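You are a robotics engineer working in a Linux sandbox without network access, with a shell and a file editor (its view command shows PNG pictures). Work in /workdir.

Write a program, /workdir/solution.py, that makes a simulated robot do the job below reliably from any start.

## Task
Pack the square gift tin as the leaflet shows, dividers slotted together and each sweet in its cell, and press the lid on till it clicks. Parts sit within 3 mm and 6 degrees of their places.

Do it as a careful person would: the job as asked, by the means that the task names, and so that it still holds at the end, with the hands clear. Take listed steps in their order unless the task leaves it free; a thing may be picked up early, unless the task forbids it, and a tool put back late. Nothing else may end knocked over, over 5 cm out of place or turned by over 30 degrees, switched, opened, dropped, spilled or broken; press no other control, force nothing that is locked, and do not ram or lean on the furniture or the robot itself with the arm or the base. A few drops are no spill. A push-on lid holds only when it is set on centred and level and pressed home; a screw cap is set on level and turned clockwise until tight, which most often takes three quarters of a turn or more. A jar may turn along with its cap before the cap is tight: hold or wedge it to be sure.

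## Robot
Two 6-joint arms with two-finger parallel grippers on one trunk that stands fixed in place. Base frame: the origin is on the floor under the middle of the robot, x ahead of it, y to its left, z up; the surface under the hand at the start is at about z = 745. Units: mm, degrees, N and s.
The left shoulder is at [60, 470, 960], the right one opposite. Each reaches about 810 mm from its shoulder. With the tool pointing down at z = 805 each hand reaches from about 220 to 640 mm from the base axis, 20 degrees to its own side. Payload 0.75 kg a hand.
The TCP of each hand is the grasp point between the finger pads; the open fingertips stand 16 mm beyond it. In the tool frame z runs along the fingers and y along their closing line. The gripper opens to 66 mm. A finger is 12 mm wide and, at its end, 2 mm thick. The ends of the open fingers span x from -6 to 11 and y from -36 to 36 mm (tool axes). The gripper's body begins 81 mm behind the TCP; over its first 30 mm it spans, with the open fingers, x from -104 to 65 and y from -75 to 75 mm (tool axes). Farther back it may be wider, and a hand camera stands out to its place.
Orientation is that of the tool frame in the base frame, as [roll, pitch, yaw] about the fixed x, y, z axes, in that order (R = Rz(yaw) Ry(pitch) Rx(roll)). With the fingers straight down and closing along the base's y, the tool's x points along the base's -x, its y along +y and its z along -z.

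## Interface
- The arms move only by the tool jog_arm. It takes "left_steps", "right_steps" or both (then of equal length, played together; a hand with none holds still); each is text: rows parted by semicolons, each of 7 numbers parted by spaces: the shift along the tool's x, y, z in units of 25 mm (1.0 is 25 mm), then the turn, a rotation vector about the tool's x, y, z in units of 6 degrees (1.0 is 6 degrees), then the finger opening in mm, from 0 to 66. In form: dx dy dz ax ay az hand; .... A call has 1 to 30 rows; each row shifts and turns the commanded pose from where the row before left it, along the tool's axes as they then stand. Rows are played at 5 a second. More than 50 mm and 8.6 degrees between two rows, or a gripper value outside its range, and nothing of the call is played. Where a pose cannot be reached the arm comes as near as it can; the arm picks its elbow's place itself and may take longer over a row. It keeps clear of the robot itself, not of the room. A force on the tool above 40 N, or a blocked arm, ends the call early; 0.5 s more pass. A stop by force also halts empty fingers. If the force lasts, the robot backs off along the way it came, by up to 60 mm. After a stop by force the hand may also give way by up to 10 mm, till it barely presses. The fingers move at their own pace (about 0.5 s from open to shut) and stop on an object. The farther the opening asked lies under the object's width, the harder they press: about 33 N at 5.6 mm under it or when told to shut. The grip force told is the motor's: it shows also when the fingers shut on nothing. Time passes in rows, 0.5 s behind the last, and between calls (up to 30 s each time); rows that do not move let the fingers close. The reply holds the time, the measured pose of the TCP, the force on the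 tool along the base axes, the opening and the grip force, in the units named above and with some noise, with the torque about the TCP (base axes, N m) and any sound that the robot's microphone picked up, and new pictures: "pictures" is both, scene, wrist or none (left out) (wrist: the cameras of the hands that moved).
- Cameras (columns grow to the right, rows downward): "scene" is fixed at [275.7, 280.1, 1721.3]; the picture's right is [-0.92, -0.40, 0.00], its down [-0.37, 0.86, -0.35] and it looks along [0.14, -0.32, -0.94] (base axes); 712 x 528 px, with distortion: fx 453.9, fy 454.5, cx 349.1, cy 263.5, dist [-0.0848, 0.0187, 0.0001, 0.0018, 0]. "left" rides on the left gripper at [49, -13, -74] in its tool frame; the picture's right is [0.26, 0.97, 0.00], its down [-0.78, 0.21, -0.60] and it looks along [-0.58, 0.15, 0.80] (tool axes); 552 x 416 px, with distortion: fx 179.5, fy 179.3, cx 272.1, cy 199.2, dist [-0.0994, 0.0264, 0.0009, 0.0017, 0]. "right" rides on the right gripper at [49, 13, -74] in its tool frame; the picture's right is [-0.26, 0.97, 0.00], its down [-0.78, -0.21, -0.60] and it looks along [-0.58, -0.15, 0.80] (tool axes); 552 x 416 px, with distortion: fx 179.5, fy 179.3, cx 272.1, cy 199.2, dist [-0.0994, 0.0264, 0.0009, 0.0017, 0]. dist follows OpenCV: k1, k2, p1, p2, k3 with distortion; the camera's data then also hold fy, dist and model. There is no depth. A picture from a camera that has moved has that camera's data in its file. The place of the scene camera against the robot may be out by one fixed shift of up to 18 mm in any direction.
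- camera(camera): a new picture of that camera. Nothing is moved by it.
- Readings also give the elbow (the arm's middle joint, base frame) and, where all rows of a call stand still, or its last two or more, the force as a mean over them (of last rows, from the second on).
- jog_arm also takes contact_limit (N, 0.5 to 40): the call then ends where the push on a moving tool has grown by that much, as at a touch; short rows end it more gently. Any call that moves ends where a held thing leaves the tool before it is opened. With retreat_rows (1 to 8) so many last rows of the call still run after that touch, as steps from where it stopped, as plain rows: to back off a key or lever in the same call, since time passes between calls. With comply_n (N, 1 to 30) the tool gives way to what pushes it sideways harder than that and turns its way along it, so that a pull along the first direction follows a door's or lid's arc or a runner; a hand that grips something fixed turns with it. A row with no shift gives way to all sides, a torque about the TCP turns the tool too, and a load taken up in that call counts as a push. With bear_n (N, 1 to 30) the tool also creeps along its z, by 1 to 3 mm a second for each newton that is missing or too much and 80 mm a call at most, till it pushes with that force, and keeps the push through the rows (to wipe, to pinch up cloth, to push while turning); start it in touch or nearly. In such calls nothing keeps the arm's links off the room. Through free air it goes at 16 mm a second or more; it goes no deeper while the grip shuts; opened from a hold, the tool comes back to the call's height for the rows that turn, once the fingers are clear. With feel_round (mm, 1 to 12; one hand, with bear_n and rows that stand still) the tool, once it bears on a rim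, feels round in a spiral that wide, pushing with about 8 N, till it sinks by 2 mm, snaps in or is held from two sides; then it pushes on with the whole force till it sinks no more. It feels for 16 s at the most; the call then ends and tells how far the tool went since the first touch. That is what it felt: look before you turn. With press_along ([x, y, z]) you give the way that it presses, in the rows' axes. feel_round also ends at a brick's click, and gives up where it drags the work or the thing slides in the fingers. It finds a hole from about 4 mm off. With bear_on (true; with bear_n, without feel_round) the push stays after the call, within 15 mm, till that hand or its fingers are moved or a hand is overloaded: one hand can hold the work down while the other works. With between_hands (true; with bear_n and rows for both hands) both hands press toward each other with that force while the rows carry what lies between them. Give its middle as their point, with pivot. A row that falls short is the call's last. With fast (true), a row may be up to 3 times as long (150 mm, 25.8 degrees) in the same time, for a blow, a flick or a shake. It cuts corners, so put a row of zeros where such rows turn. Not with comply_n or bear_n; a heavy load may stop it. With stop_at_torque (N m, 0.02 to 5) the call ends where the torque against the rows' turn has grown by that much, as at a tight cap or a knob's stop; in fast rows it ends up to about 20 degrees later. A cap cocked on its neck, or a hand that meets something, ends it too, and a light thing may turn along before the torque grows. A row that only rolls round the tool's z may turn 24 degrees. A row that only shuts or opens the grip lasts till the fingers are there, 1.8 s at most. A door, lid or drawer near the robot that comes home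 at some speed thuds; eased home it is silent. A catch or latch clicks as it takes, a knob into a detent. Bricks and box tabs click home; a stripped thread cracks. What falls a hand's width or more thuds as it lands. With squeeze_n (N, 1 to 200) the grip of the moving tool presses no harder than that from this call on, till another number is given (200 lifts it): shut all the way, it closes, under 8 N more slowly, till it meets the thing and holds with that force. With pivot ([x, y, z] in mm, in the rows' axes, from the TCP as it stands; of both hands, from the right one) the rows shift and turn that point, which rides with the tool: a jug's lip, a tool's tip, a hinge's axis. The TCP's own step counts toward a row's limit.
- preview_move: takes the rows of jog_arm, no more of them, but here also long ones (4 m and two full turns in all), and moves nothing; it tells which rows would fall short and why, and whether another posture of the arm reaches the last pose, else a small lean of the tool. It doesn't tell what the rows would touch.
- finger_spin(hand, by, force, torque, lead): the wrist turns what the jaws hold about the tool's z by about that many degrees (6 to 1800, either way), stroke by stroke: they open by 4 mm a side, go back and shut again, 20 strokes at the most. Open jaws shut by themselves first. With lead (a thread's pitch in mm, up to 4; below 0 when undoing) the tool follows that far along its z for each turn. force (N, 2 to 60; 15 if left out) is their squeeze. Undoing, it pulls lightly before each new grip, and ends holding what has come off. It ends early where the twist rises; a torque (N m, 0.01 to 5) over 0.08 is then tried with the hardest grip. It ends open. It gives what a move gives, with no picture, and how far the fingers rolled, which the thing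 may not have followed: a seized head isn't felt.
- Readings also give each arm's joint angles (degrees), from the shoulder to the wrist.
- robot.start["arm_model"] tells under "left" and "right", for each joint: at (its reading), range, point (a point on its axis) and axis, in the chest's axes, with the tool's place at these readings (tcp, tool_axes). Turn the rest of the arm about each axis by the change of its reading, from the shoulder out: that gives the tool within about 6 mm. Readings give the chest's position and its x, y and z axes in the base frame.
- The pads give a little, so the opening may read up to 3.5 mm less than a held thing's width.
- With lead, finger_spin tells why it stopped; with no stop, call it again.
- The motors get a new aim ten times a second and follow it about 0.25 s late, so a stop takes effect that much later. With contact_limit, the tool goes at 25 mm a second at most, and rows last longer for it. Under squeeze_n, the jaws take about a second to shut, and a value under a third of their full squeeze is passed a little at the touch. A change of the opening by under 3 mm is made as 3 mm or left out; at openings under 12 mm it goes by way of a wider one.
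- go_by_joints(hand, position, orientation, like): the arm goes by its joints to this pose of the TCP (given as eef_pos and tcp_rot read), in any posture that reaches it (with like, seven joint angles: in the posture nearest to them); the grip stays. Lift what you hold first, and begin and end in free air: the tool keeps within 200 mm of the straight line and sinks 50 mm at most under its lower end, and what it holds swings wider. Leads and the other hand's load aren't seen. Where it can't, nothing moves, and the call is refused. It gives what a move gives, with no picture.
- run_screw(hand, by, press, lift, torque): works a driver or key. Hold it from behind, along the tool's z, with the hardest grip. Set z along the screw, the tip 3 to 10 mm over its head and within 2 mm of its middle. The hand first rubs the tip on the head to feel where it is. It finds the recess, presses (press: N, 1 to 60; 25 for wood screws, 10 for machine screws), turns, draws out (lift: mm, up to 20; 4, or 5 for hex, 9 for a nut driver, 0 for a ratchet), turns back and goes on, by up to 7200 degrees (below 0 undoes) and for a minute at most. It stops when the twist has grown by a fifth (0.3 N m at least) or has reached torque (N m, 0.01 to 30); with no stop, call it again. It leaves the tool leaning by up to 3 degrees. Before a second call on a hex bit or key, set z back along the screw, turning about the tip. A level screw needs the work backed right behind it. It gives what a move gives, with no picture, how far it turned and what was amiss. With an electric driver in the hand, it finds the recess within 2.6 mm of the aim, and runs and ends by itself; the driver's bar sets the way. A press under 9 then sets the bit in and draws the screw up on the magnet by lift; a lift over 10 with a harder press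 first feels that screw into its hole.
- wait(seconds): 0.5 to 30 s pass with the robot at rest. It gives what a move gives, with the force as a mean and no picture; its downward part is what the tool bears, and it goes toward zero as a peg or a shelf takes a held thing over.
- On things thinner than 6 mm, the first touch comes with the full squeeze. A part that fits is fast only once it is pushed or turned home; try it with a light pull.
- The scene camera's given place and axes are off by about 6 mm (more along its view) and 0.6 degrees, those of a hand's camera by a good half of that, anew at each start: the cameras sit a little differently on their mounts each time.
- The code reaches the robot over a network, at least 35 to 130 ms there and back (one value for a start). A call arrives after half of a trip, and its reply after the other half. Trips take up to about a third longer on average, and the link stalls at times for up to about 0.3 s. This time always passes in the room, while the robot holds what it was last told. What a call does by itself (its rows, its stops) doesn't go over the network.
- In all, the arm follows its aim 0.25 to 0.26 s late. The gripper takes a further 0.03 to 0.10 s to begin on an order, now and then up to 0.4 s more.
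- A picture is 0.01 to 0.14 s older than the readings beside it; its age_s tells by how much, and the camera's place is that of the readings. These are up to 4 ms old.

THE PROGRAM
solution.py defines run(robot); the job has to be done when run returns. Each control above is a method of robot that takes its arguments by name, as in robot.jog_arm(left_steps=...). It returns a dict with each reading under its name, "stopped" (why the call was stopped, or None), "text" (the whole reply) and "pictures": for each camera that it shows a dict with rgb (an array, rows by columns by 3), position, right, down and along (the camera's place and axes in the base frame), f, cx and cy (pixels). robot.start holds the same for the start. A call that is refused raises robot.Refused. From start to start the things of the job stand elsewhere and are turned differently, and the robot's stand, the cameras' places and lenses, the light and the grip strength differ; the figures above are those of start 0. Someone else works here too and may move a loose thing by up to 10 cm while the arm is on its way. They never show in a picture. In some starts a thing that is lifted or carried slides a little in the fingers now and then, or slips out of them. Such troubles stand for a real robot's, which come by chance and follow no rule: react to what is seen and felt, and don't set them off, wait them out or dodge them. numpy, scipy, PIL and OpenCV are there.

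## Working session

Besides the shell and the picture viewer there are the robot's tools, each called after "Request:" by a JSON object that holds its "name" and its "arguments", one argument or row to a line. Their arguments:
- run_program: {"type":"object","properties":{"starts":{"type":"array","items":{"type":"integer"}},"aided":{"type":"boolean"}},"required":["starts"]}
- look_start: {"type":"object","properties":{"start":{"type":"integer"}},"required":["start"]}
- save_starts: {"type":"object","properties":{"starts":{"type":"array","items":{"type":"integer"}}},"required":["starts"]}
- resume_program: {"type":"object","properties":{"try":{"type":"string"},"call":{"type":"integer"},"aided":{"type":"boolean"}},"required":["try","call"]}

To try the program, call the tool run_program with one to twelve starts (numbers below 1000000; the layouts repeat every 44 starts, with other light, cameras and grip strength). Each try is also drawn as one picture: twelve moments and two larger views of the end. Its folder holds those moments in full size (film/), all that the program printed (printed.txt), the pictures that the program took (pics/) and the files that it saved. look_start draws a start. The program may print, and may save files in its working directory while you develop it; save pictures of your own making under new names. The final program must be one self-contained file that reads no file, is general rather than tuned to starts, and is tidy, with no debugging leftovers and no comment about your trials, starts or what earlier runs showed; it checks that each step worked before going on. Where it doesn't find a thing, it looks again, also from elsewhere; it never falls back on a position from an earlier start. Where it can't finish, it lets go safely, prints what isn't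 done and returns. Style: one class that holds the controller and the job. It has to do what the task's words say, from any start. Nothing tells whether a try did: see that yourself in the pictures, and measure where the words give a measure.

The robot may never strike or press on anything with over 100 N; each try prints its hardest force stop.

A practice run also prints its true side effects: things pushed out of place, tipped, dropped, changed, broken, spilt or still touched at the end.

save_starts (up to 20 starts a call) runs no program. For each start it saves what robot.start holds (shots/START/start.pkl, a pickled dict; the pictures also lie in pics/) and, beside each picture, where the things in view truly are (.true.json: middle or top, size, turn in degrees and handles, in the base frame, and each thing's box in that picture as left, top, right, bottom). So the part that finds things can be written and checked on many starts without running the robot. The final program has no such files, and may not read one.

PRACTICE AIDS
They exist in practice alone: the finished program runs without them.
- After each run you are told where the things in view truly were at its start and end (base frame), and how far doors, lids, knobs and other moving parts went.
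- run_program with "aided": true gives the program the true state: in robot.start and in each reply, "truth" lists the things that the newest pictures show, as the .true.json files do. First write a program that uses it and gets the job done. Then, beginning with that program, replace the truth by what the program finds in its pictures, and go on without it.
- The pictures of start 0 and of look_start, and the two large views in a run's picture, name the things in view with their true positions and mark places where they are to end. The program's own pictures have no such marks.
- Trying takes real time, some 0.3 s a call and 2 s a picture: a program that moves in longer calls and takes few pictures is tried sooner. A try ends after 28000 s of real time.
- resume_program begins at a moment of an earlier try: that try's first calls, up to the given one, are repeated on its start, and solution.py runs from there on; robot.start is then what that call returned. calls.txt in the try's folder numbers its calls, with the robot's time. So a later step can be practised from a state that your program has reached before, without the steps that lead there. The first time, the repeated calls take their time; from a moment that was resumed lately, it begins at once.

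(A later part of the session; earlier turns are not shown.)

```bash
cd /workdir && ls && wc -l src/*.py && cat build.sh && cat src/a_geo.py src/b_vis.py
```

```text
__pycache__
build.sh
cal1.pkl
cal1.py
cal2.pkl
cal2.py
cal3.pkl
cal3.py
cal4.py
cal5.pkl
cal5.py
cal6.py
ct.py
dv.py
ed.py
ev.py
exp
fr.py
fr2.py
fr3.py
fr4.py
hist.py
hist2.py
lay.py
lg.sh
lid.py
mont.py
pics
pl.py
rs.sh
runs
sh.py
shots
solution.py
src
start0
sv.py
t1.py
t10.py
t11.py
t12.py
t13.py
t14.py
t15.py
t16.py
t17.py
t18.py
t19.py
t2.py
t20.py
t3.py
t4.py
t5.py
t6.py
t7.py
t8.py
t9.py
tr.sh
v
vt.py
zv.py
  201 src/a_geo.py
  394 src/b_vis.py
  240 src/c_plan.py
  146 src/d_ctl.py
  188 src/e_see.py
  189 src/f_hand.py
  197 src/g_job.py
    4 src/y_run.py
   77 src/z_dev.py
 1636 total
#!/bin/bash
# build.sh final | build.sh dev [exp/file.py]
cd /workdir
if [ "$1" = final ]; then cat src/[a-y]_*.py > solution.py; else cat src/[a-z]_*.py $2 > solution.py; fi
python -m py_compile solution.py && wc -l solution.py
"""Packs the square gift tin as its leaflet shows and presses the lid on.

Poses are 4 x 4 matrices in the base frame (mm), angles are degrees. A thing's own frame has
its origin in the middle of its underside; the tin's x axis runs from guide to guide.
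"""
import itertools
import math
from types import SimpleNamespace

import cv2
import numpy as np
from scipy import ndimage
from scipy.optimize import least_squares
from scipy.spatial import ConvexHull, distance
from scipy.spatial.transform import Rotation

LEFT, RIGHT = "left", "right"
OTHER, SIGN = {LEFT: RIGHT, RIGHT: LEFT}, {LEFT: 1, RIGHT: -1}
TABLE = 745.0
CLEAR = TABLE + 100.0                                       # fingertips this high pass over everything

# The arm: shoulder to elbow, elbow to wrist, wrist to TCP.
UPPER, FORE, WRIST = 305.85, 300.0, 199.73
SHOULDER = np.array([60.0, 470.0, 960.0])
REACH = 596.0
TIP = np.array([3.8, 0.0, 15.7])                            # middle of the fingertips, tool frame
SHOWN_GAP = 30.0                                            # opening at which a camera measures its fingers

# The things.
TIN_IN, TIN_OUT, TIN_FLOOR, TIN_TOP = 90.0, 92.5, 4.0, 54.0
SLOT, CELL = 30.0, 60.0
SIZE = {"tin": (185.0, 185.0, TIN_TOP), "lid": (192.6, 192.6, 17.0), "card": (179.0, 2.4, 28.0),
        "blondie": (32.0, 32.0, 18.0), "fudge": (29.0, 29.0, 21.0), "snowball": (33.0, 33.0, 32.0)}
SWEETS = ("blondie", "fudge", "snowball")
PERIOD = {"tin": 90, "lid": 90, "card": 180, "blondie": 90, "fudge": 90, "snowball": 15}
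FOOT = {"tin": 0.0, "lid": 0.0, "card": 8.0, "blondie": 4.0, "fudge": 4.0, "snowball": 4.0}   # on rack or tray
BALL_RADIUS, FRILL_TOP = 15.5, 16.4
PECAN = (9.0, 6.0, 21.5)                                    # half length, half width, height
CASE_RINGS = (15.1, FRILL_TOP), (16.6, FRILL_TOP), (13.4, 0.0)      # radius and height: lip inside, outside, foot
LID_PRINT, LID_BEAD, KNOB_TOP, LID_HOME = 83.4, 2.5, 44.0, 40.5


# ---------------------------------------------------------------------------------- geometry

def shift(x=0.0, y=0.0, z=0.0):
    pose = np.eye(4)
    pose[:3, 3] = x, y, z
    return pose


def turn(axis, angle):
    i, j = {"x": (1, 2), "y": (2, 0), "z": (0, 1)}[axis]
    c, s = math.cos(math.radians(angle)), math.sin(math.radians(angle))
    pose = np.eye(4)
    pose[i, i], pose[i, j], pose[j, i], pose[j, j] = c, -s, s, c
    return pose


def twist(vector):
    """The pose made of a shift and a rotation vector."""
    pose = shift(*vector[:3])
    pose[:3, :3] = Rotation.from_rotvec(vector[3:], degrees=True).as_matrix()
    return pose


def untwist(pose):
    return np.r_[pose[:3, 3], Rotation.from_matrix(pose[:3, :3]).as_rotvec(degrees=True)]


def inverse(pose):
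    return np.linalg.inv(pose)


def carry(pose, points):
    return np.asarray(points, float) @ pose[:3, :3].T + pose[:3, 3]


def yaw_of(pose):
    return math.degrees(math.atan2(pose[1, 0], pose[0, 0]))


def tilt_of(pose):
    return math.degrees(math.acos(np.clip(pose[2, 2], -1, 1)))


def level(pose, z=None):
    """The same place and heading without any tilt."""
    return shift(pose[0, 3], pose[1, 3], pose[2, 3] if z is None else z) @ turn("z", yaw_of(pose))


def apart(a, b):
    """Distance between two poses as seen from above."""
    return math.hypot(*(a[:2, 3] - b[:2, 3]))


def wrap(angle, period=360.0):
    return (angle + period / 2) % period - period / 2


def turned_like(pose, model, period):
    """Of the poses that a symmetric thing cannot tell apart, the one nearest to the model."""
    return pose @ turn("z", period * round(yaw_of(inverse(pose) @ model) / period))


def blend(a, b, part):
    step = untwist(inverse(a) @ b)
    return a @ twist(step * part)


def pointing_down(yaw, lean):
    """The tool with its fingertips at the origin; its camera faces yaw, its fingers lean that way."""
    return turn("z", yaw) @ turn("y", 180 - lean) @ shift(*-TIP)


def shoulder(side):
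    return SHOULDER * (1, SIGN[side], 1)


def bearing(side, point):
    """The direction from the shoulder to a point, as seen from above."""
    x, y = point[:2] - shoulder(side)[:2]
    return math.degrees(math.atan2(y, x))


def tool_pose(side, q):
    return (shift(*shoulder(side)) @ turn("z", q[0]) @ turn("y", q[1]) @ shift(z=UPPER) @ turn("y", q[2])
            @ shift(z=FORE) @ turn("z", q[3]) @ turn("y", q[4]) @ turn("z", q[5]) @ shift(z=WRIST))


def joints_for(side, pose):
    """Elbow-up joint angles for a tool pose; a pose beyond reach gives a straight elbow."""
    x, y, z = pose[:3, 3] - WRIST * pose[:3, 2] - shoulder(side)
    bend = math.acos(np.clip((x * x + y * y + z * z - UPPER ** 2 - FORE ** 2) / (2 * UPPER * FORE), -1, 1))
    lift = math.atan2(math.hypot(x, y), z) - math.atan2(FORE * math.sin(bend), UPPER + FORE * math.cos(bend))
    waist, lift, bend = np.degrees([math.atan2(y, x), lift, bend])
    rest = (turn("z", waist) @ turn("y", lift + bend)).T @ pose
    wrist = [math.atan2(rest[1, 2], rest[0, 2]), math.acos(np.clip(rest[2, 2], -1, 1)),
             math.atan2(rest[2, 1], -rest[2, 0])]
    return np.r_[waist, lift, bend, np.degrees(wrist)]


def sag(q):
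    """How far the arm's weight draws each joint past its aim."""
    upper, fore, hand = np.sin(np.radians(np.cumsum(q[[1, 2, 4]])))
    return np.array([0, 0.79 * upper + 0.61 * fore + 0.32 * hand, 0.51 * fore - 0.13 * hand, 0, 0.08 * hand, 0])


def friction(q):
    """How far each joint trails its aim while it moves."""
    return np.array([0.11, 0.11 + 0.64 * abs(sag(q)[1]), 0.33, 0.16, 0.13, 0.12])


def box(low, high):
    """A convex solid as rows (normal, offset); it is where all of them are negative."""
    return np.r_[np.c_[np.eye(3), -np.array(high, float)], np.c_[-np.eye(3), np.array(low, float)]]


def placed(solid, pose):
    return solid @ inverse(pose)


def body(kind, margin=0.0):
    x, y, z = SIZE[kind]
    return box((-x / 2 - margin, -y / 2 - margin, -margin), (x / 2 + margin, y / 2 + margin, z + margin))


def corners(*sections):
    """The corners of rectangles given as (x from, x to, y from, y to, z)."""
    return np.array([(x, y, s[4]) for s in sections for x in s[:2] for y in s[2:4]], float)


def hull(sections):
    return np.unique(ConvexHull(corners(*sections)).equations.round(6), axis=0)


FINGER = [hull([(-3.5, 11, -1.5, 3, 17.5), (-22, 21, 2, 26, -36), (-28, 21, 3, 28, -50)]),
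          hull([(10, 22, 3, 28, -33), (10, 27.5, 3, 28, -39), (10, 29, 3, 29, -48), (10, 26, 3, 30, -57)]),
          hull([(-28, 21, 3, 29, -48), (-28, 21, 3, 29, -82)])]
PALM = box((-104, -75, -200), (30, 75, -78))
TIN_WALLS = [placed(box((TIN_IN, -TIN_OUT, 0), (TIN_OUT, TIN_OUT, TIN_TOP)), turn("z", 90 * k)) for k in range(4)]
RACK = box((-67, -30, -8), (67, 30, 7))


def finger_frames(tool, gap):
    return [tool @ np.diag([1.0, sign, 1, 1]) @ shift(y=gap / 2) for sign in (1, -1)]


def gripper(tool, gap):
    return [placed(part, frame) for frame in finger_frames(tool, gap) for part in FINGER] + [placed(PALM, tool)]


def blocked(eye, points, solids, near=0.0, far=0.995):
    """Which sight lines meet a solid between near and far (the point itself lies at 1)."""
    hit = np.zeros(len(points), bool)
    for solid in solids:
        rate = (points - eye) @ solid[:, :3].T + 1e-9
        cross = -(solid[:, :3] @ eye + solid[:, 3]) / rate
        hit |= (np.where(rate < 0, cross, near).max(1, initial=near)
                < np.where(rate > 0, cross, far).min(1, initial=far))
    return hit


# ------------------------------------------------------------------------------------ vision

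def project(view, points):
    local = (points - view.pose[:3, 3]) @ view.pose[:3, :3]
    depth = np.maximum(local[..., 2], 1e-3)
    x, y = np.clip(local[..., 0] / depth, -9, 9), np.clip(local[..., 1] / depth, -9, 9)
    k1, k2, p1, p2, k3 = view.dist
    r = x * x + y * y
    gain = 1 + np.polyval([k3, k2, k1, 0], np.minimum(r, view.field))
    bent = np.stack([x * gain + 2 * p1 * x * y + p2 * (r + 2 * x * x),
                     y * gain + 2 * p2 * x * y + p1 * (r + 2 * y * y)], -1)
    return bent * view.focal + view.centre


def in_picture(view, pixels, border=3):
    return np.all((pixels > border) & (pixels < np.array(view.rgb.shape[1::-1]) - 1 - border), -1)


def sample(image, pixels):
    return cv2.remap(image, pixels.astype(np.float32), None, cv2.INTER_LINEAR, borderMode=cv2.BORDER_REPLICATE)


def make_view(picture):
    pose = shift(*picture["position"])
    pose[:3, :3] = Rotation.from_matrix(np.array([picture[k] for k in ("right", "down", "along")]).T).as_matrix()
    focal = np.array([picture["f"], picture.get("fy", picture["f"])])
    centre = np.array([picture["cx"], picture["cy"]]) - 0.5
    return SimpleNamespace(rgb=np.asarray(picture["rgb"], np.float32), pose=pose, focal=focal, centre=centre,
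                           dist=picture.get("dist", np.zeros(5)), field=1.6 * np.sum((centre / focal) ** 2),
                           side=None, hands=[])


def ramp(value, low, high):
    return np.clip((value - low) / (high - low), 0, 1)


def colour(name, rgb):
    """How surely (0 to 1) each pixel has the named colour."""
    r, g, b = np.moveaxis(rgb / (rgb.max(-1, keepdims=True) + 12), -1, 0)
    if name == "green":
        return ramp(g - np.maximum(r, b), 0.03, 0.14)
    if name == "red":
        return ramp(r - g - np.abs(g - b), 0.22, 0.42)
    if name == "orange":
        return ramp(rgb @ np.float32([1, -0.5, -0.65]), 22, 90)
    return ramp(g - b, 0.05, 0.14) * ramp(2 * g - r - b, -0.12, -0.04) * ramp(r - g, -0.05, -0.01)


# Each kind of edge: the colour mix that rises outward across it, the colour that must end there,
# and the rise that counts as a clear edge.
EDGE_KINDS = {"rim": ((1, -2, 1), None, 24), "floor": ((0, 0, -1), None, 20), "red": ((-1, 2, -1), None, 40),
              "frill": ((1, -1, 0), None, 14), "case": ((0, 1, 0), None, 40), "any": ((1, 1, 1), None, 30),
              "dark": ((0.3, 0.4, 0.3), None, 40), "pecan": ((-0.7, -0.3, 0.8), None, 20),
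              "green": ((0.8, 0, 0.2), "green", 24), "orange": ((-1, 0.5, 0.65), "orange", 26),
              "brown": ((-0.3, 1, 0.1), None, 32), "shade": ((-0.5, -0.5, 0), None, 24)}


def edge(kind, start, end, outward, spacing=4.0):
    """Points along a straight edge, with its direction and a step toward its outer side."""
    start, end = np.array(start, float), np.array(end, float)
    length = np.linalg.norm(end - start)
    count = max(1, round(length / spacing))
    points = start + np.outer((np.arange(count) + 0.5) / count, end - start)
    return kind, points, np.tile((end - start) / length, (count, 1)), np.tile(np.array(outward, float), (count, 1))


def outline(kind, size, eye, spacing, bevel=0.0):
    """The edges of a box that part it from its background as seen from the eye."""
    half = np.array(size) / 2
    middle = np.array([0, 0, half[2]])
    edges = []
    for along, sa, sb in itertools.product(range(3), (1, -1), (1, -1)):
        axis, a, b = np.roll(np.eye(3), -along, 0) * [[1], [sa], [sb]]
        at = middle + (a + b) * half
        if ((eye - at) @ a > 0) != ((eye - at) @ b > 0) and half[along] > 2:
            outward = np.cross(axis, eye - at)
            outward *= np.sign(outward @ (a + b)) / np.linalg.norm(outward)
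            at = at + bevel * (outward - a - b)
            run = axis * (half - bevel - 1)
            edges.append(edge(kind, at - run, at + run, outward, spacing[along]))
    return edges


def square(edges_of_side, eye):
    """The edges of one side of a square thing, repeated on all four."""
    edges = []
    for k in range(4):
        quarter = turn("z", 90 * k)[:3, :3]
        edges += [(kind, *(part @ quarter.T for part in parts)) for kind, *parts in edges_of_side(eye @ quarter)]
    return edges


def tin_edges(eye):
    def side(eye):
        band = (1.95, 0, -13 if eye[0] - TIN_OUT > 0.02 * (eye[2] - TIN_TOP) else 0)
        edges = [edge("rim", (91.2, -86, TIN_TOP), (91.2, 86, TIN_TOP), band)]
        for a, b in ((-86, -38), (-22, 22), (38, 86)):
            kind, points, along, outward = edge("floor", (TIN_IN, a, TIN_FLOOR), (TIN_IN, b, TIN_FLOOR), (1, 0, 0))
            mouth = points + (eye - points) * (TIN_TOP - TIN_FLOOR) / (eye[2] - TIN_FLOOR)
            seen = np.abs(mouth[:, :2]).max(1) < TIN_IN - 5
            edges.append((kind, points[seen], along[seen], outward[seen]))
        return edges
    return square(side, eye)


def lid_edges(eye):
    half, top = SIZE["lid"][0] / 2, SIZE["lid"][2]

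    def side(eye):
        z = LID_BEAD if eye[0] > half else top
        return [edge("rim", (LID_PRINT, -80, top), (LID_PRINT, 80, top), (half - LID_PRINT, 0, 0)),
                edge("red", (half, -86, z), (half, 86, z), (1, 0, 0))]
    return square(side, eye)


def snowball_edges(eye):
    """Where the red paper case meets the ball, the outline of the case, and that of the ball over it."""
    angle = np.radians(np.arange(0, 360, 10.0))
    outward = np.c_[np.cos(angle), np.sin(angle), 0 * angle]
    inner, top, foot = (outward * radius + (0, 0, z) for radius, z in CASE_RINGS)
    facing = np.sum((eye - top) * outward, 1) / (eye - top)[:, 2]
    outer = np.where(facing[:, None] > 0.3, foot, top)
    near, along = facing > -0.3, np.cross((0, 0, 1), outward)
    sight = eye - (0, 0, FRILL_TOP)
    frame, sine = Rotation.align_vectors([sight], [(0, 0, 1)])[0], BALL_RADIUS / np.linalg.norm(sight)
    normal = frame.apply(outward * math.sqrt(1 - sine ** 2) + (0, 0, sine))
    far = normal[:, 2] > 0.3
    return [("frill", inner[near], along[near], outward[near]), ("case", outer[near], along[near], outward[near]),
            ("any", normal[far] * BALL_RADIUS + (0, 0, FRILL_TOP), frame.apply(along)[far], normal[far])]


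def fudge_edges(eye):
    """Its outline, and that of the oval pecan, which lies along its x axis."""
    angle = np.radians(np.arange(0, 360, 12.0))
    round_ = np.c_[np.cos(angle), np.sin(angle), 0 * angle]
    outward = round_ / PECAN / np.linalg.norm(round_ / PECAN, axis=1, keepdims=True)
    pecan = "pecan", (round_ + (0, 0, 1)) * PECAN, np.cross((0, 0, 1), outward), outward
    return outline("brown", SIZE["fudge"], eye, (2, 2, 2.5), 1.5) + [pecan]


def blondie_edges(eye):
    """Its outline, and the top edges of the sides that face the eye, as these may lie in deep shade."""
    top = edge("shade", (15.3, -13.5, 17.6), (15.3, 13.5, 17.6), (1, 0, 0), 1.6)
    return outline("orange", SIZE["blondie"], eye, (2, 2, 2.5), 1.5) + square(lambda eye: [top] * int(eye[0] > 24), eye)


def finger_edges(eye):
    one = [edge("dark", (9.6, 2.2, 12.1), (13.5, 11.1, -7.5), (0.5, 1, 0.5), 2.5),
           edge("dark", (7.6, 0, 15.67), (-0.3, 0, 15.67), (0, -1, 0.5), 1.3),
           edge("dark", (-3.3, 0.57, 10), (-14.5, 3.68, -21), (-0.3, -1, 0), 4)]
    return [(kind, (points + (0, SHOWN_GAP / 2, 0)) * flip, along * flip, outward * flip)
            for kind, points, along, outward in one for flip in ((1, 1, 1), (1, -1, 1))]


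EDGES = {"tin": tin_edges, "lid": lid_edges, "card": lambda eye: outline("green", SIZE["card"], eye, (4, 4, 2)),
         "snowball": snowball_edges, "fudge": fudge_edges, "blondie": blondie_edges, "fingers": finger_edges}


def edge_strength(kind, profiles, width):
    """How clearly an edge shows at each half pixel of each profile; 1 is a clear edge."""
    mix, inside, clear = EDGE_KINDS[kind]
    signal = (100 * np.log(profiles + 20) if kind in ("frill", "case", "pecan") else profiles) @ np.float32(mix) / clear
    strength = 4 * ndimage.gaussian_filter1d(signal, 1.2, axis=1, order=1)
    if kind == "any":
        strength = 4 * np.linalg.norm(ndimage.gaussian_filter1d(profiles, 1.2, axis=1, order=1), axis=2) / clear
    if kind == "rim":
        ridge = -10 * ndimage.gaussian_filter1d(signal, 2, axis=1, order=2)
        strength = np.where(width[:, None] < 2.6, ridge, strength)
    if inside:
        member = colour(inside, profiles)
        ends = ndimage.maximum_filter1d(np.roll(member, 3, 1), 3, axis=1) - np.roll(member, -4, 1)
        strength *= ramp(ndimage.maximum_filter1d(ends, 3, axis=1), 0.1, 0.5)
    return strength


def visible_edges(view, kind, pose, solids=(), alike=()):
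    """The edge points of a thing that no solid hides and that lie on no like-coloured one, by kind of edge.

    Each has its pixel, the edge's direction and outward normal there, the width of the band
    outside it, and its motion along the normal per unit of the thing's own twist.
    """
    eye = view.pose[:3, 3]
    edges = sorted(EDGES[kind](carry(inverse(pose), eye)), key=lambda e: e[0])
    for name, group in itertools.groupby(edges, key=lambda e: e[0]):
        points, along, outward = (np.concatenate(part) for part in list(zip(*group))[1:])
        world = carry(pose, points)
        pixels = project(view, world)
        seen = in_picture(view, pixels) & ~blocked(eye, world, [*view.hands, *solids])
        seen &= ~blocked(eye, world, alike, 0, 9)
        if seen.any():
            points, along, outward, pixels = points[seen], along[seen], outward[seen], pixels[seen]
            flow = np.stack([project(view, carry(pose, points + 0.1 * axis)) - pixels for axis in np.eye(3)], -1) * 10
            tangent = np.einsum("nij,nj->ni", flow, along)
            tangent /= np.linalg.norm(tangent, axis=1, keepdims=True) + 1e-9
            normal = tangent[:, ::-1] * (1, -1)
            width = np.einsum("ni,nij,nj->n", normal, flow, outward)
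            normal *= np.where(width < 0, -1, 1)[:, None]
            pull = np.einsum("ni,nij->nj", normal, flow)
            yield SimpleNamespace(name=name, pixels=pixels, tangent=tangent, normal=normal, width=np.abs(width),
                                  motion=np.c_[pull, np.radians(np.cross(points, pull))])


def search_edges(view, kind, pose, radius, solids, alike):
    """Looks across each visible edge point, up to radius pixels either way.

    Gives the strengths found, each point's motion and where on its profile the edge is expected.
    """
    steps = np.arange(-2 * radius - 8, 2 * radius + 9) / 2
    found = [(np.zeros((0, len(steps) - 14)), np.zeros((0, 6)), np.zeros(0))]
    for part in visible_edges(view, kind, pose, solids, alike):
        line = part.pixels[:, None] + part.normal[:, None] * steps[:, None]
        profiles = np.mean([sample(view.rgb, line + k * part.tangent[:, None]) for k in (-1.5, -0.5, 0.5, 1.5)], 0)
        found.append((edge_strength(part.name, profiles, part.width)[:, 7:-7], part.motion,
                      np.where((part.name == "rim") & (part.width < 2.6), part.width / 2, 0)))
    return [np.concatenate(part) for part in zip(*found)]


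def vote(strength, motion, mean, spread):
    """The twist that lays most edge points on an edge, by a narrowing random search."""
    random = np.random.default_rng(0)
    middle = strength.shape[1] // 2
    votes = np.pad(ramp(strength, 0.25, 1), ((0, 0), (1, 1)))
    tries = mean + random.normal(size=(4000, 6)) * spread
    for blur in np.geomspace(max(middle / 6, 2), 2, 6):
        smooth = ndimage.gaussian_filter1d(ndimage.maximum_filter1d(votes, int(blur) | 1, axis=1), blur / 1.5, axis=1)
        smooth[:, [0, -1]] = 0
        index = np.clip(np.rint(2 * tries @ motion.T).astype(int) + middle + 1, 0, votes.shape[1] - 1)
        score = smooth[np.arange(len(motion)), index].sum(1) - 0.3 * np.sum(((tries - mean) / spread) ** 2, 1)
        best = tries[np.argsort(-score)[:60]]
        a, b, c = random.integers(60, size=(3, 1500))
        tries = np.r_[best, best[a // 2] + 0.45 * (best[b] - best[c])]
    return best[0]


def nearest_peaks(strength, expected, radius):
    """Offset (pixels) and weight of the edge on each profile that is clearest and nearest."""
    before, here, after = strength[:, :-2], strength[:, 1:-1], strength[:, 2:]
    place = (np.arange(here.shape[1]) - here.shape[1] // 2) / 2 - expected[:, None]
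    merit = np.where((here >= before) & (here > after), here, 0) / (1 + (place / radius) ** 2)
    at = np.arange(len(here)), merit.argmax(1)
    curve = np.minimum(before[at] - 2 * here[at] + after[at], -1e-6)
    offset = place[at] + np.clip((before[at] - after[at]) / curve, -1, 1) / 4
    return offset, ramp(here[at], 0.3, 1) * (merit[at] > 0)


def fit(kind, guess, views, spread, radius=6, solids=(), alike=()):
    """Refines a thing's pose on its edges. Spread is the guess's doubt in the thing's own axes.

    The result holds the pose, how many edge points agree with it, their share of those that
    should show, and the pose's information matrix.
    """
    spread = np.array(spread, float)
    result = SimpleNamespace(pose=guess, count=0.0, share=0.0, information=np.zeros((6, 6)))
    for span in [r for r in (radius, radius // 3) if r > 4] + [4, 2, 2]:
        found = [search_edges(view, kind, result.pose, span, solids, alike) for view in views]
        strength, motion, expected = (np.concatenate(part) for part in zip(*found))
        if len(motion) < 6:
            result.count = result.share = 0.0
            break
        back = untwist(inverse(result.pose) @ guess)
        if span > 4:
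            result.pose = result.pose @ twist(vote(strength, motion, back, spread))
            continue
        offset, clear = nearest_peaks(strength, expected, span)
        step = np.zeros(6)
        for scale in np.geomspace(span / 2, 0.4, 5):
            weight = clear / (1 + ((motion @ step - offset) / scale) ** 2) / 0.7 ** 2
            result.information = motion.T @ (motion * weight[:, None])
            step = np.linalg.solve(result.information + np.diag(spread ** -2),
                                   motion.T @ (weight * offset) + back / spread ** 2)
        result.pose = result.pose @ twist(step)
        result.count = float(np.sum((clear > 0.15) & (np.abs(motion @ step - offset) < 0.9)))
        result.share = result.count / len(motion)
    return result


# What each thing looks like from above: the height to look at, the score that is worth a closer look,
# and zones (feature, weight, from, to) given as distances outside its footprint.
LOOKS = {"tin": (TIN_TOP, 0.1, [("rim", 0.7, -4, 4), ("cream", 0.3, -22, -5), ("cream", -0.4, 6, 16),
                                ("rim", -1.0, -93, -9)]),
         "lid": (17, 0.4, [("red", 0.8, -10, -1), ("red", -0.8, 6, 16), ("rim", 0.5, -96, -14)]),
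         "card": (22, 0.35, [("green", 1, -2, 1.5), ("green", -0.7, 12, 22), ("red", -1, -2, 20)]),
         "fudge": (16, 0.55, [("dark", 1, -8, -1), ("dark", -1, 8, 14)]),
         "blondie": (13, 0.5, [("orange", 1, -16, -1), ("orange", -1, 7, 13)]),
         "snowball": (FRILL_TOP, 0.25, [("line", 1, -2, 2), ("line", -1, -17, -7), ("line", -0.5, 9, 14),
                                        ("dark", -2, -17, -5), ("orange", -2, -17, 0)])}


def features(view, pixels, pitch):
    """Maps (0 to 1) of what marks the things, on a level plane whose points show at these pixels."""
    smooth = cv2.GaussianBlur(view.rgb, (0, 0), 0.6)
    redness = smooth @ np.float32([1, -2, 1]) / (cv2.dilate(smooth[..., 0], np.ones((5, 5))) + 40)
    thin = cv2.morphologyEx(np.maximum(redness, -0.03), cv2.MORPH_TOPHAT, np.ones((9, 9)))
    rgb = sample(view.rgb, pixels)
    r, g, b = np.moveaxis(rgb / (cv2.medianBlur(np.uint8(rgb), int(80 / pitch) | 1) + np.float32(8)), -1, 0)
    line = cv2.morphologyEx(g, cv2.MORPH_BLACKHAT, cv2.getStructuringElement(cv2.MORPH_ELLIPSE, (7, 7)))
    maps = {name: colour(name, rgb) for name in ("green", "red", "cream")}
    maps.update(rim=sample(cv2.dilate(ramp(thin, 0.06, 0.16), np.ones((2, 2))), pixels), line=ramp(line, 0.04, 0.16),
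                dark=ramp(g, 0.8, 0.62) * ramp(g - b, 0.22, 0.12), orange=ramp(g - b, 0.08, 0.18) * ramp(r, 0.4, 0.55))
    return maps


def find(kind, view, area, count=1, solids=(), foot=None):
    """The likeliest places of a kind of thing within an area (x from, x to, y from, y to), best first."""
    height, least, zones = LOOKS[kind]
    length, width, _ = SIZE[kind]
    pitch = 3.0 if width > 100 else 1.5
    foot = TABLE + (FOOT[kind] if foot is None else foot)
    extent = math.ceil((math.hypot(length, width) / 2 + 22) / pitch)
    xs, ys = (np.arange(low - extent * pitch, high + extent * pitch, pitch) for low, high in (area[:2], area[2:]))
    plane = np.stack(np.meshgrid(xs, ys, [foot + height], indexing="ij"), -1)[:, :, 0]
    pixels = project(view, plane)
    free = ~blocked(view.pose[:3, 3], plane[::3, ::3].reshape(-1, 3), [*view.hands, *solids])
    free = np.kron(free.reshape(plane[::3, ::3].shape[:2]), np.ones((3, 3)))[:len(xs), :len(ys)]
    seen = in_picture(view, pixels) * free
    maps = {name: np.float32(feature * seen) for name, feature in features(view, pixels, pitch).items()}
    grid = np.stack(np.meshgrid(*[np.arange(-extent, extent + 1) * pitch] * 2, indexing="ij"), -1)
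    best, heading = np.full(seen.shape, -9.0), np.zeros(seen.shape)
    for yaw in range(0, PERIOD[kind], 3 if length > 100 else 15):
        local = np.abs(grid @ turn("z", yaw)[:2, :2])
        outside = np.hypot(*local.T) - length / 2 if kind == "snowball" else (local - (length / 2, width / 2)).max(-1)
        kernels = {}
        for name, weight, low, high in zones:
            zone = (outside >= low) & (outside <= high)
            kernels[name] = kernels.get(name, 0) + weight * zone / zone.sum()
        score = sum(cv2.filter2D(maps[name], -1, np.float32(kernel)) for name, kernel in kernels.items())
        heading[score > best] = yaw
        best = np.maximum(best, score)
    best, heading, plane = (part[extent:-extent, extent:-extent] for part in (best, heading, plane))
    places = []
    while len(places) < count and best.max() > least:
        at = np.unravel_index(best.argmax(), best.shape)
        places.append((best[at], shift(*plane[at][:2], foot) @ turn("z", heading[at])))
        best[overlaps(kind, places[-1][1], plane)] = -9
    return places


def overlaps(kind, pose, points):
    """Whether a thing of the same kind at these points would be the one at this pose."""
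    local = np.abs(carry(inverse(pose), points))
    return (local[..., 0] < 0.85 * SIZE[kind][0]) & (local[..., 1] < max(0.85 * SIZE[kind][1], 24))


def marks(view, pose, points, step, solids=()):
    """Colours at those points of a thing that show, and on both sides of each, one step away."""
    world = carry(pose, np.array(points, float) + np.multiply.outer((0, 1, -1), step)[:, None])
    pixels = project(view, world)
    hidden = blocked(view.pose[:3, 3], world.reshape(-1, 3), [*view.hands, *solids]).reshape(3, -1)
    return np.log(sample(view.rgb, pixels) + 20)[:, np.all(in_picture(view, pixels) & ~hidden, 0)]


def guide_evidence(view, tin):
    """Above zero where the dark guides show on the walls that this pose of the tin puts them on."""
    points = list(itertools.product((-86, 86), (-33, -27, 27, 33), (12, 18, 24, 30)))
    here, *beside = marks(view, tin, points, (0, 19, 0), [placed(wall, tin) for wall in TIN_WALLS])[..., 1]
    return float(np.sum(np.clip(np.min(beside, 0) - here, 0, 0.4) - 0.15))


def notches(view, card):
    """How much a divider's top edge differs at the slots from the edge beside them."""
    found = []
    for slot in (-SLOT, SLOT):
        points = list(itertools.product(slot + np.arange(-3, 4), [0], (25, 28)))
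        here, before, after = marks(view, card, points, (9, 0, 0))
        if len(here) == len(points):
            change = np.linalg.norm(here - (before + after) / 2, axis=1) - np.linalg.norm(before - after, axis=1) / 2
            found.append(np.sort(change)[-4:].mean())
    return min(found, default=0.22)


def lengthwise(views, card, alike):
    """How far along its x axis a divider's green lies from where this pose has it."""
    world = carry(card, [(x, 0, 26.5) for x in range(-129, 130)])
    green, shifts = np.zeros(len(world)), np.arange(-40, 41)
    for view in views:
        eye, pixels = view.pose[:3, 3], project(view, world)
        seen = in_picture(view, pixels) & ~blocked(eye, world, view.hands) & ~blocked(eye, world, alike, 0, 9)
        green += seen * (colour("green", sample(view.rgb, pixels[None])[0]) - 0.4)
    return shifts[np.argmax(np.convolve(green, np.ones(179), "valid") - 0.1 * np.abs(shifts))]


def table_edge(view, known):
    """The x of the table's front edge, which is known to lie before that x."""
    xs = np.arange(known + 12, 130, -2.0)
    plane = np.stack(np.meshgrid(xs, np.arange(-160, 161, 8.0), [TABLE], indexing="ij"), -1)[:, :, 0]
    pixels = project(view, plane)
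    seen = in_picture(view, pixels) & ~blocked(view.pose[:3, 3], plane.reshape(-1, 3), view.hands).reshape(len(xs), -1)
    blue = np.log(sample(view.rgb, pixels)[..., 2] + 20)
    for row in range(6, len(xs)):
        both = seen[row] & seen[row - 6]
        if both.sum() < 8 or np.mean(blue[row - 6, both] - blue[row, both] > 0.25) > 0.7:
            return xs[row]
    return known
```

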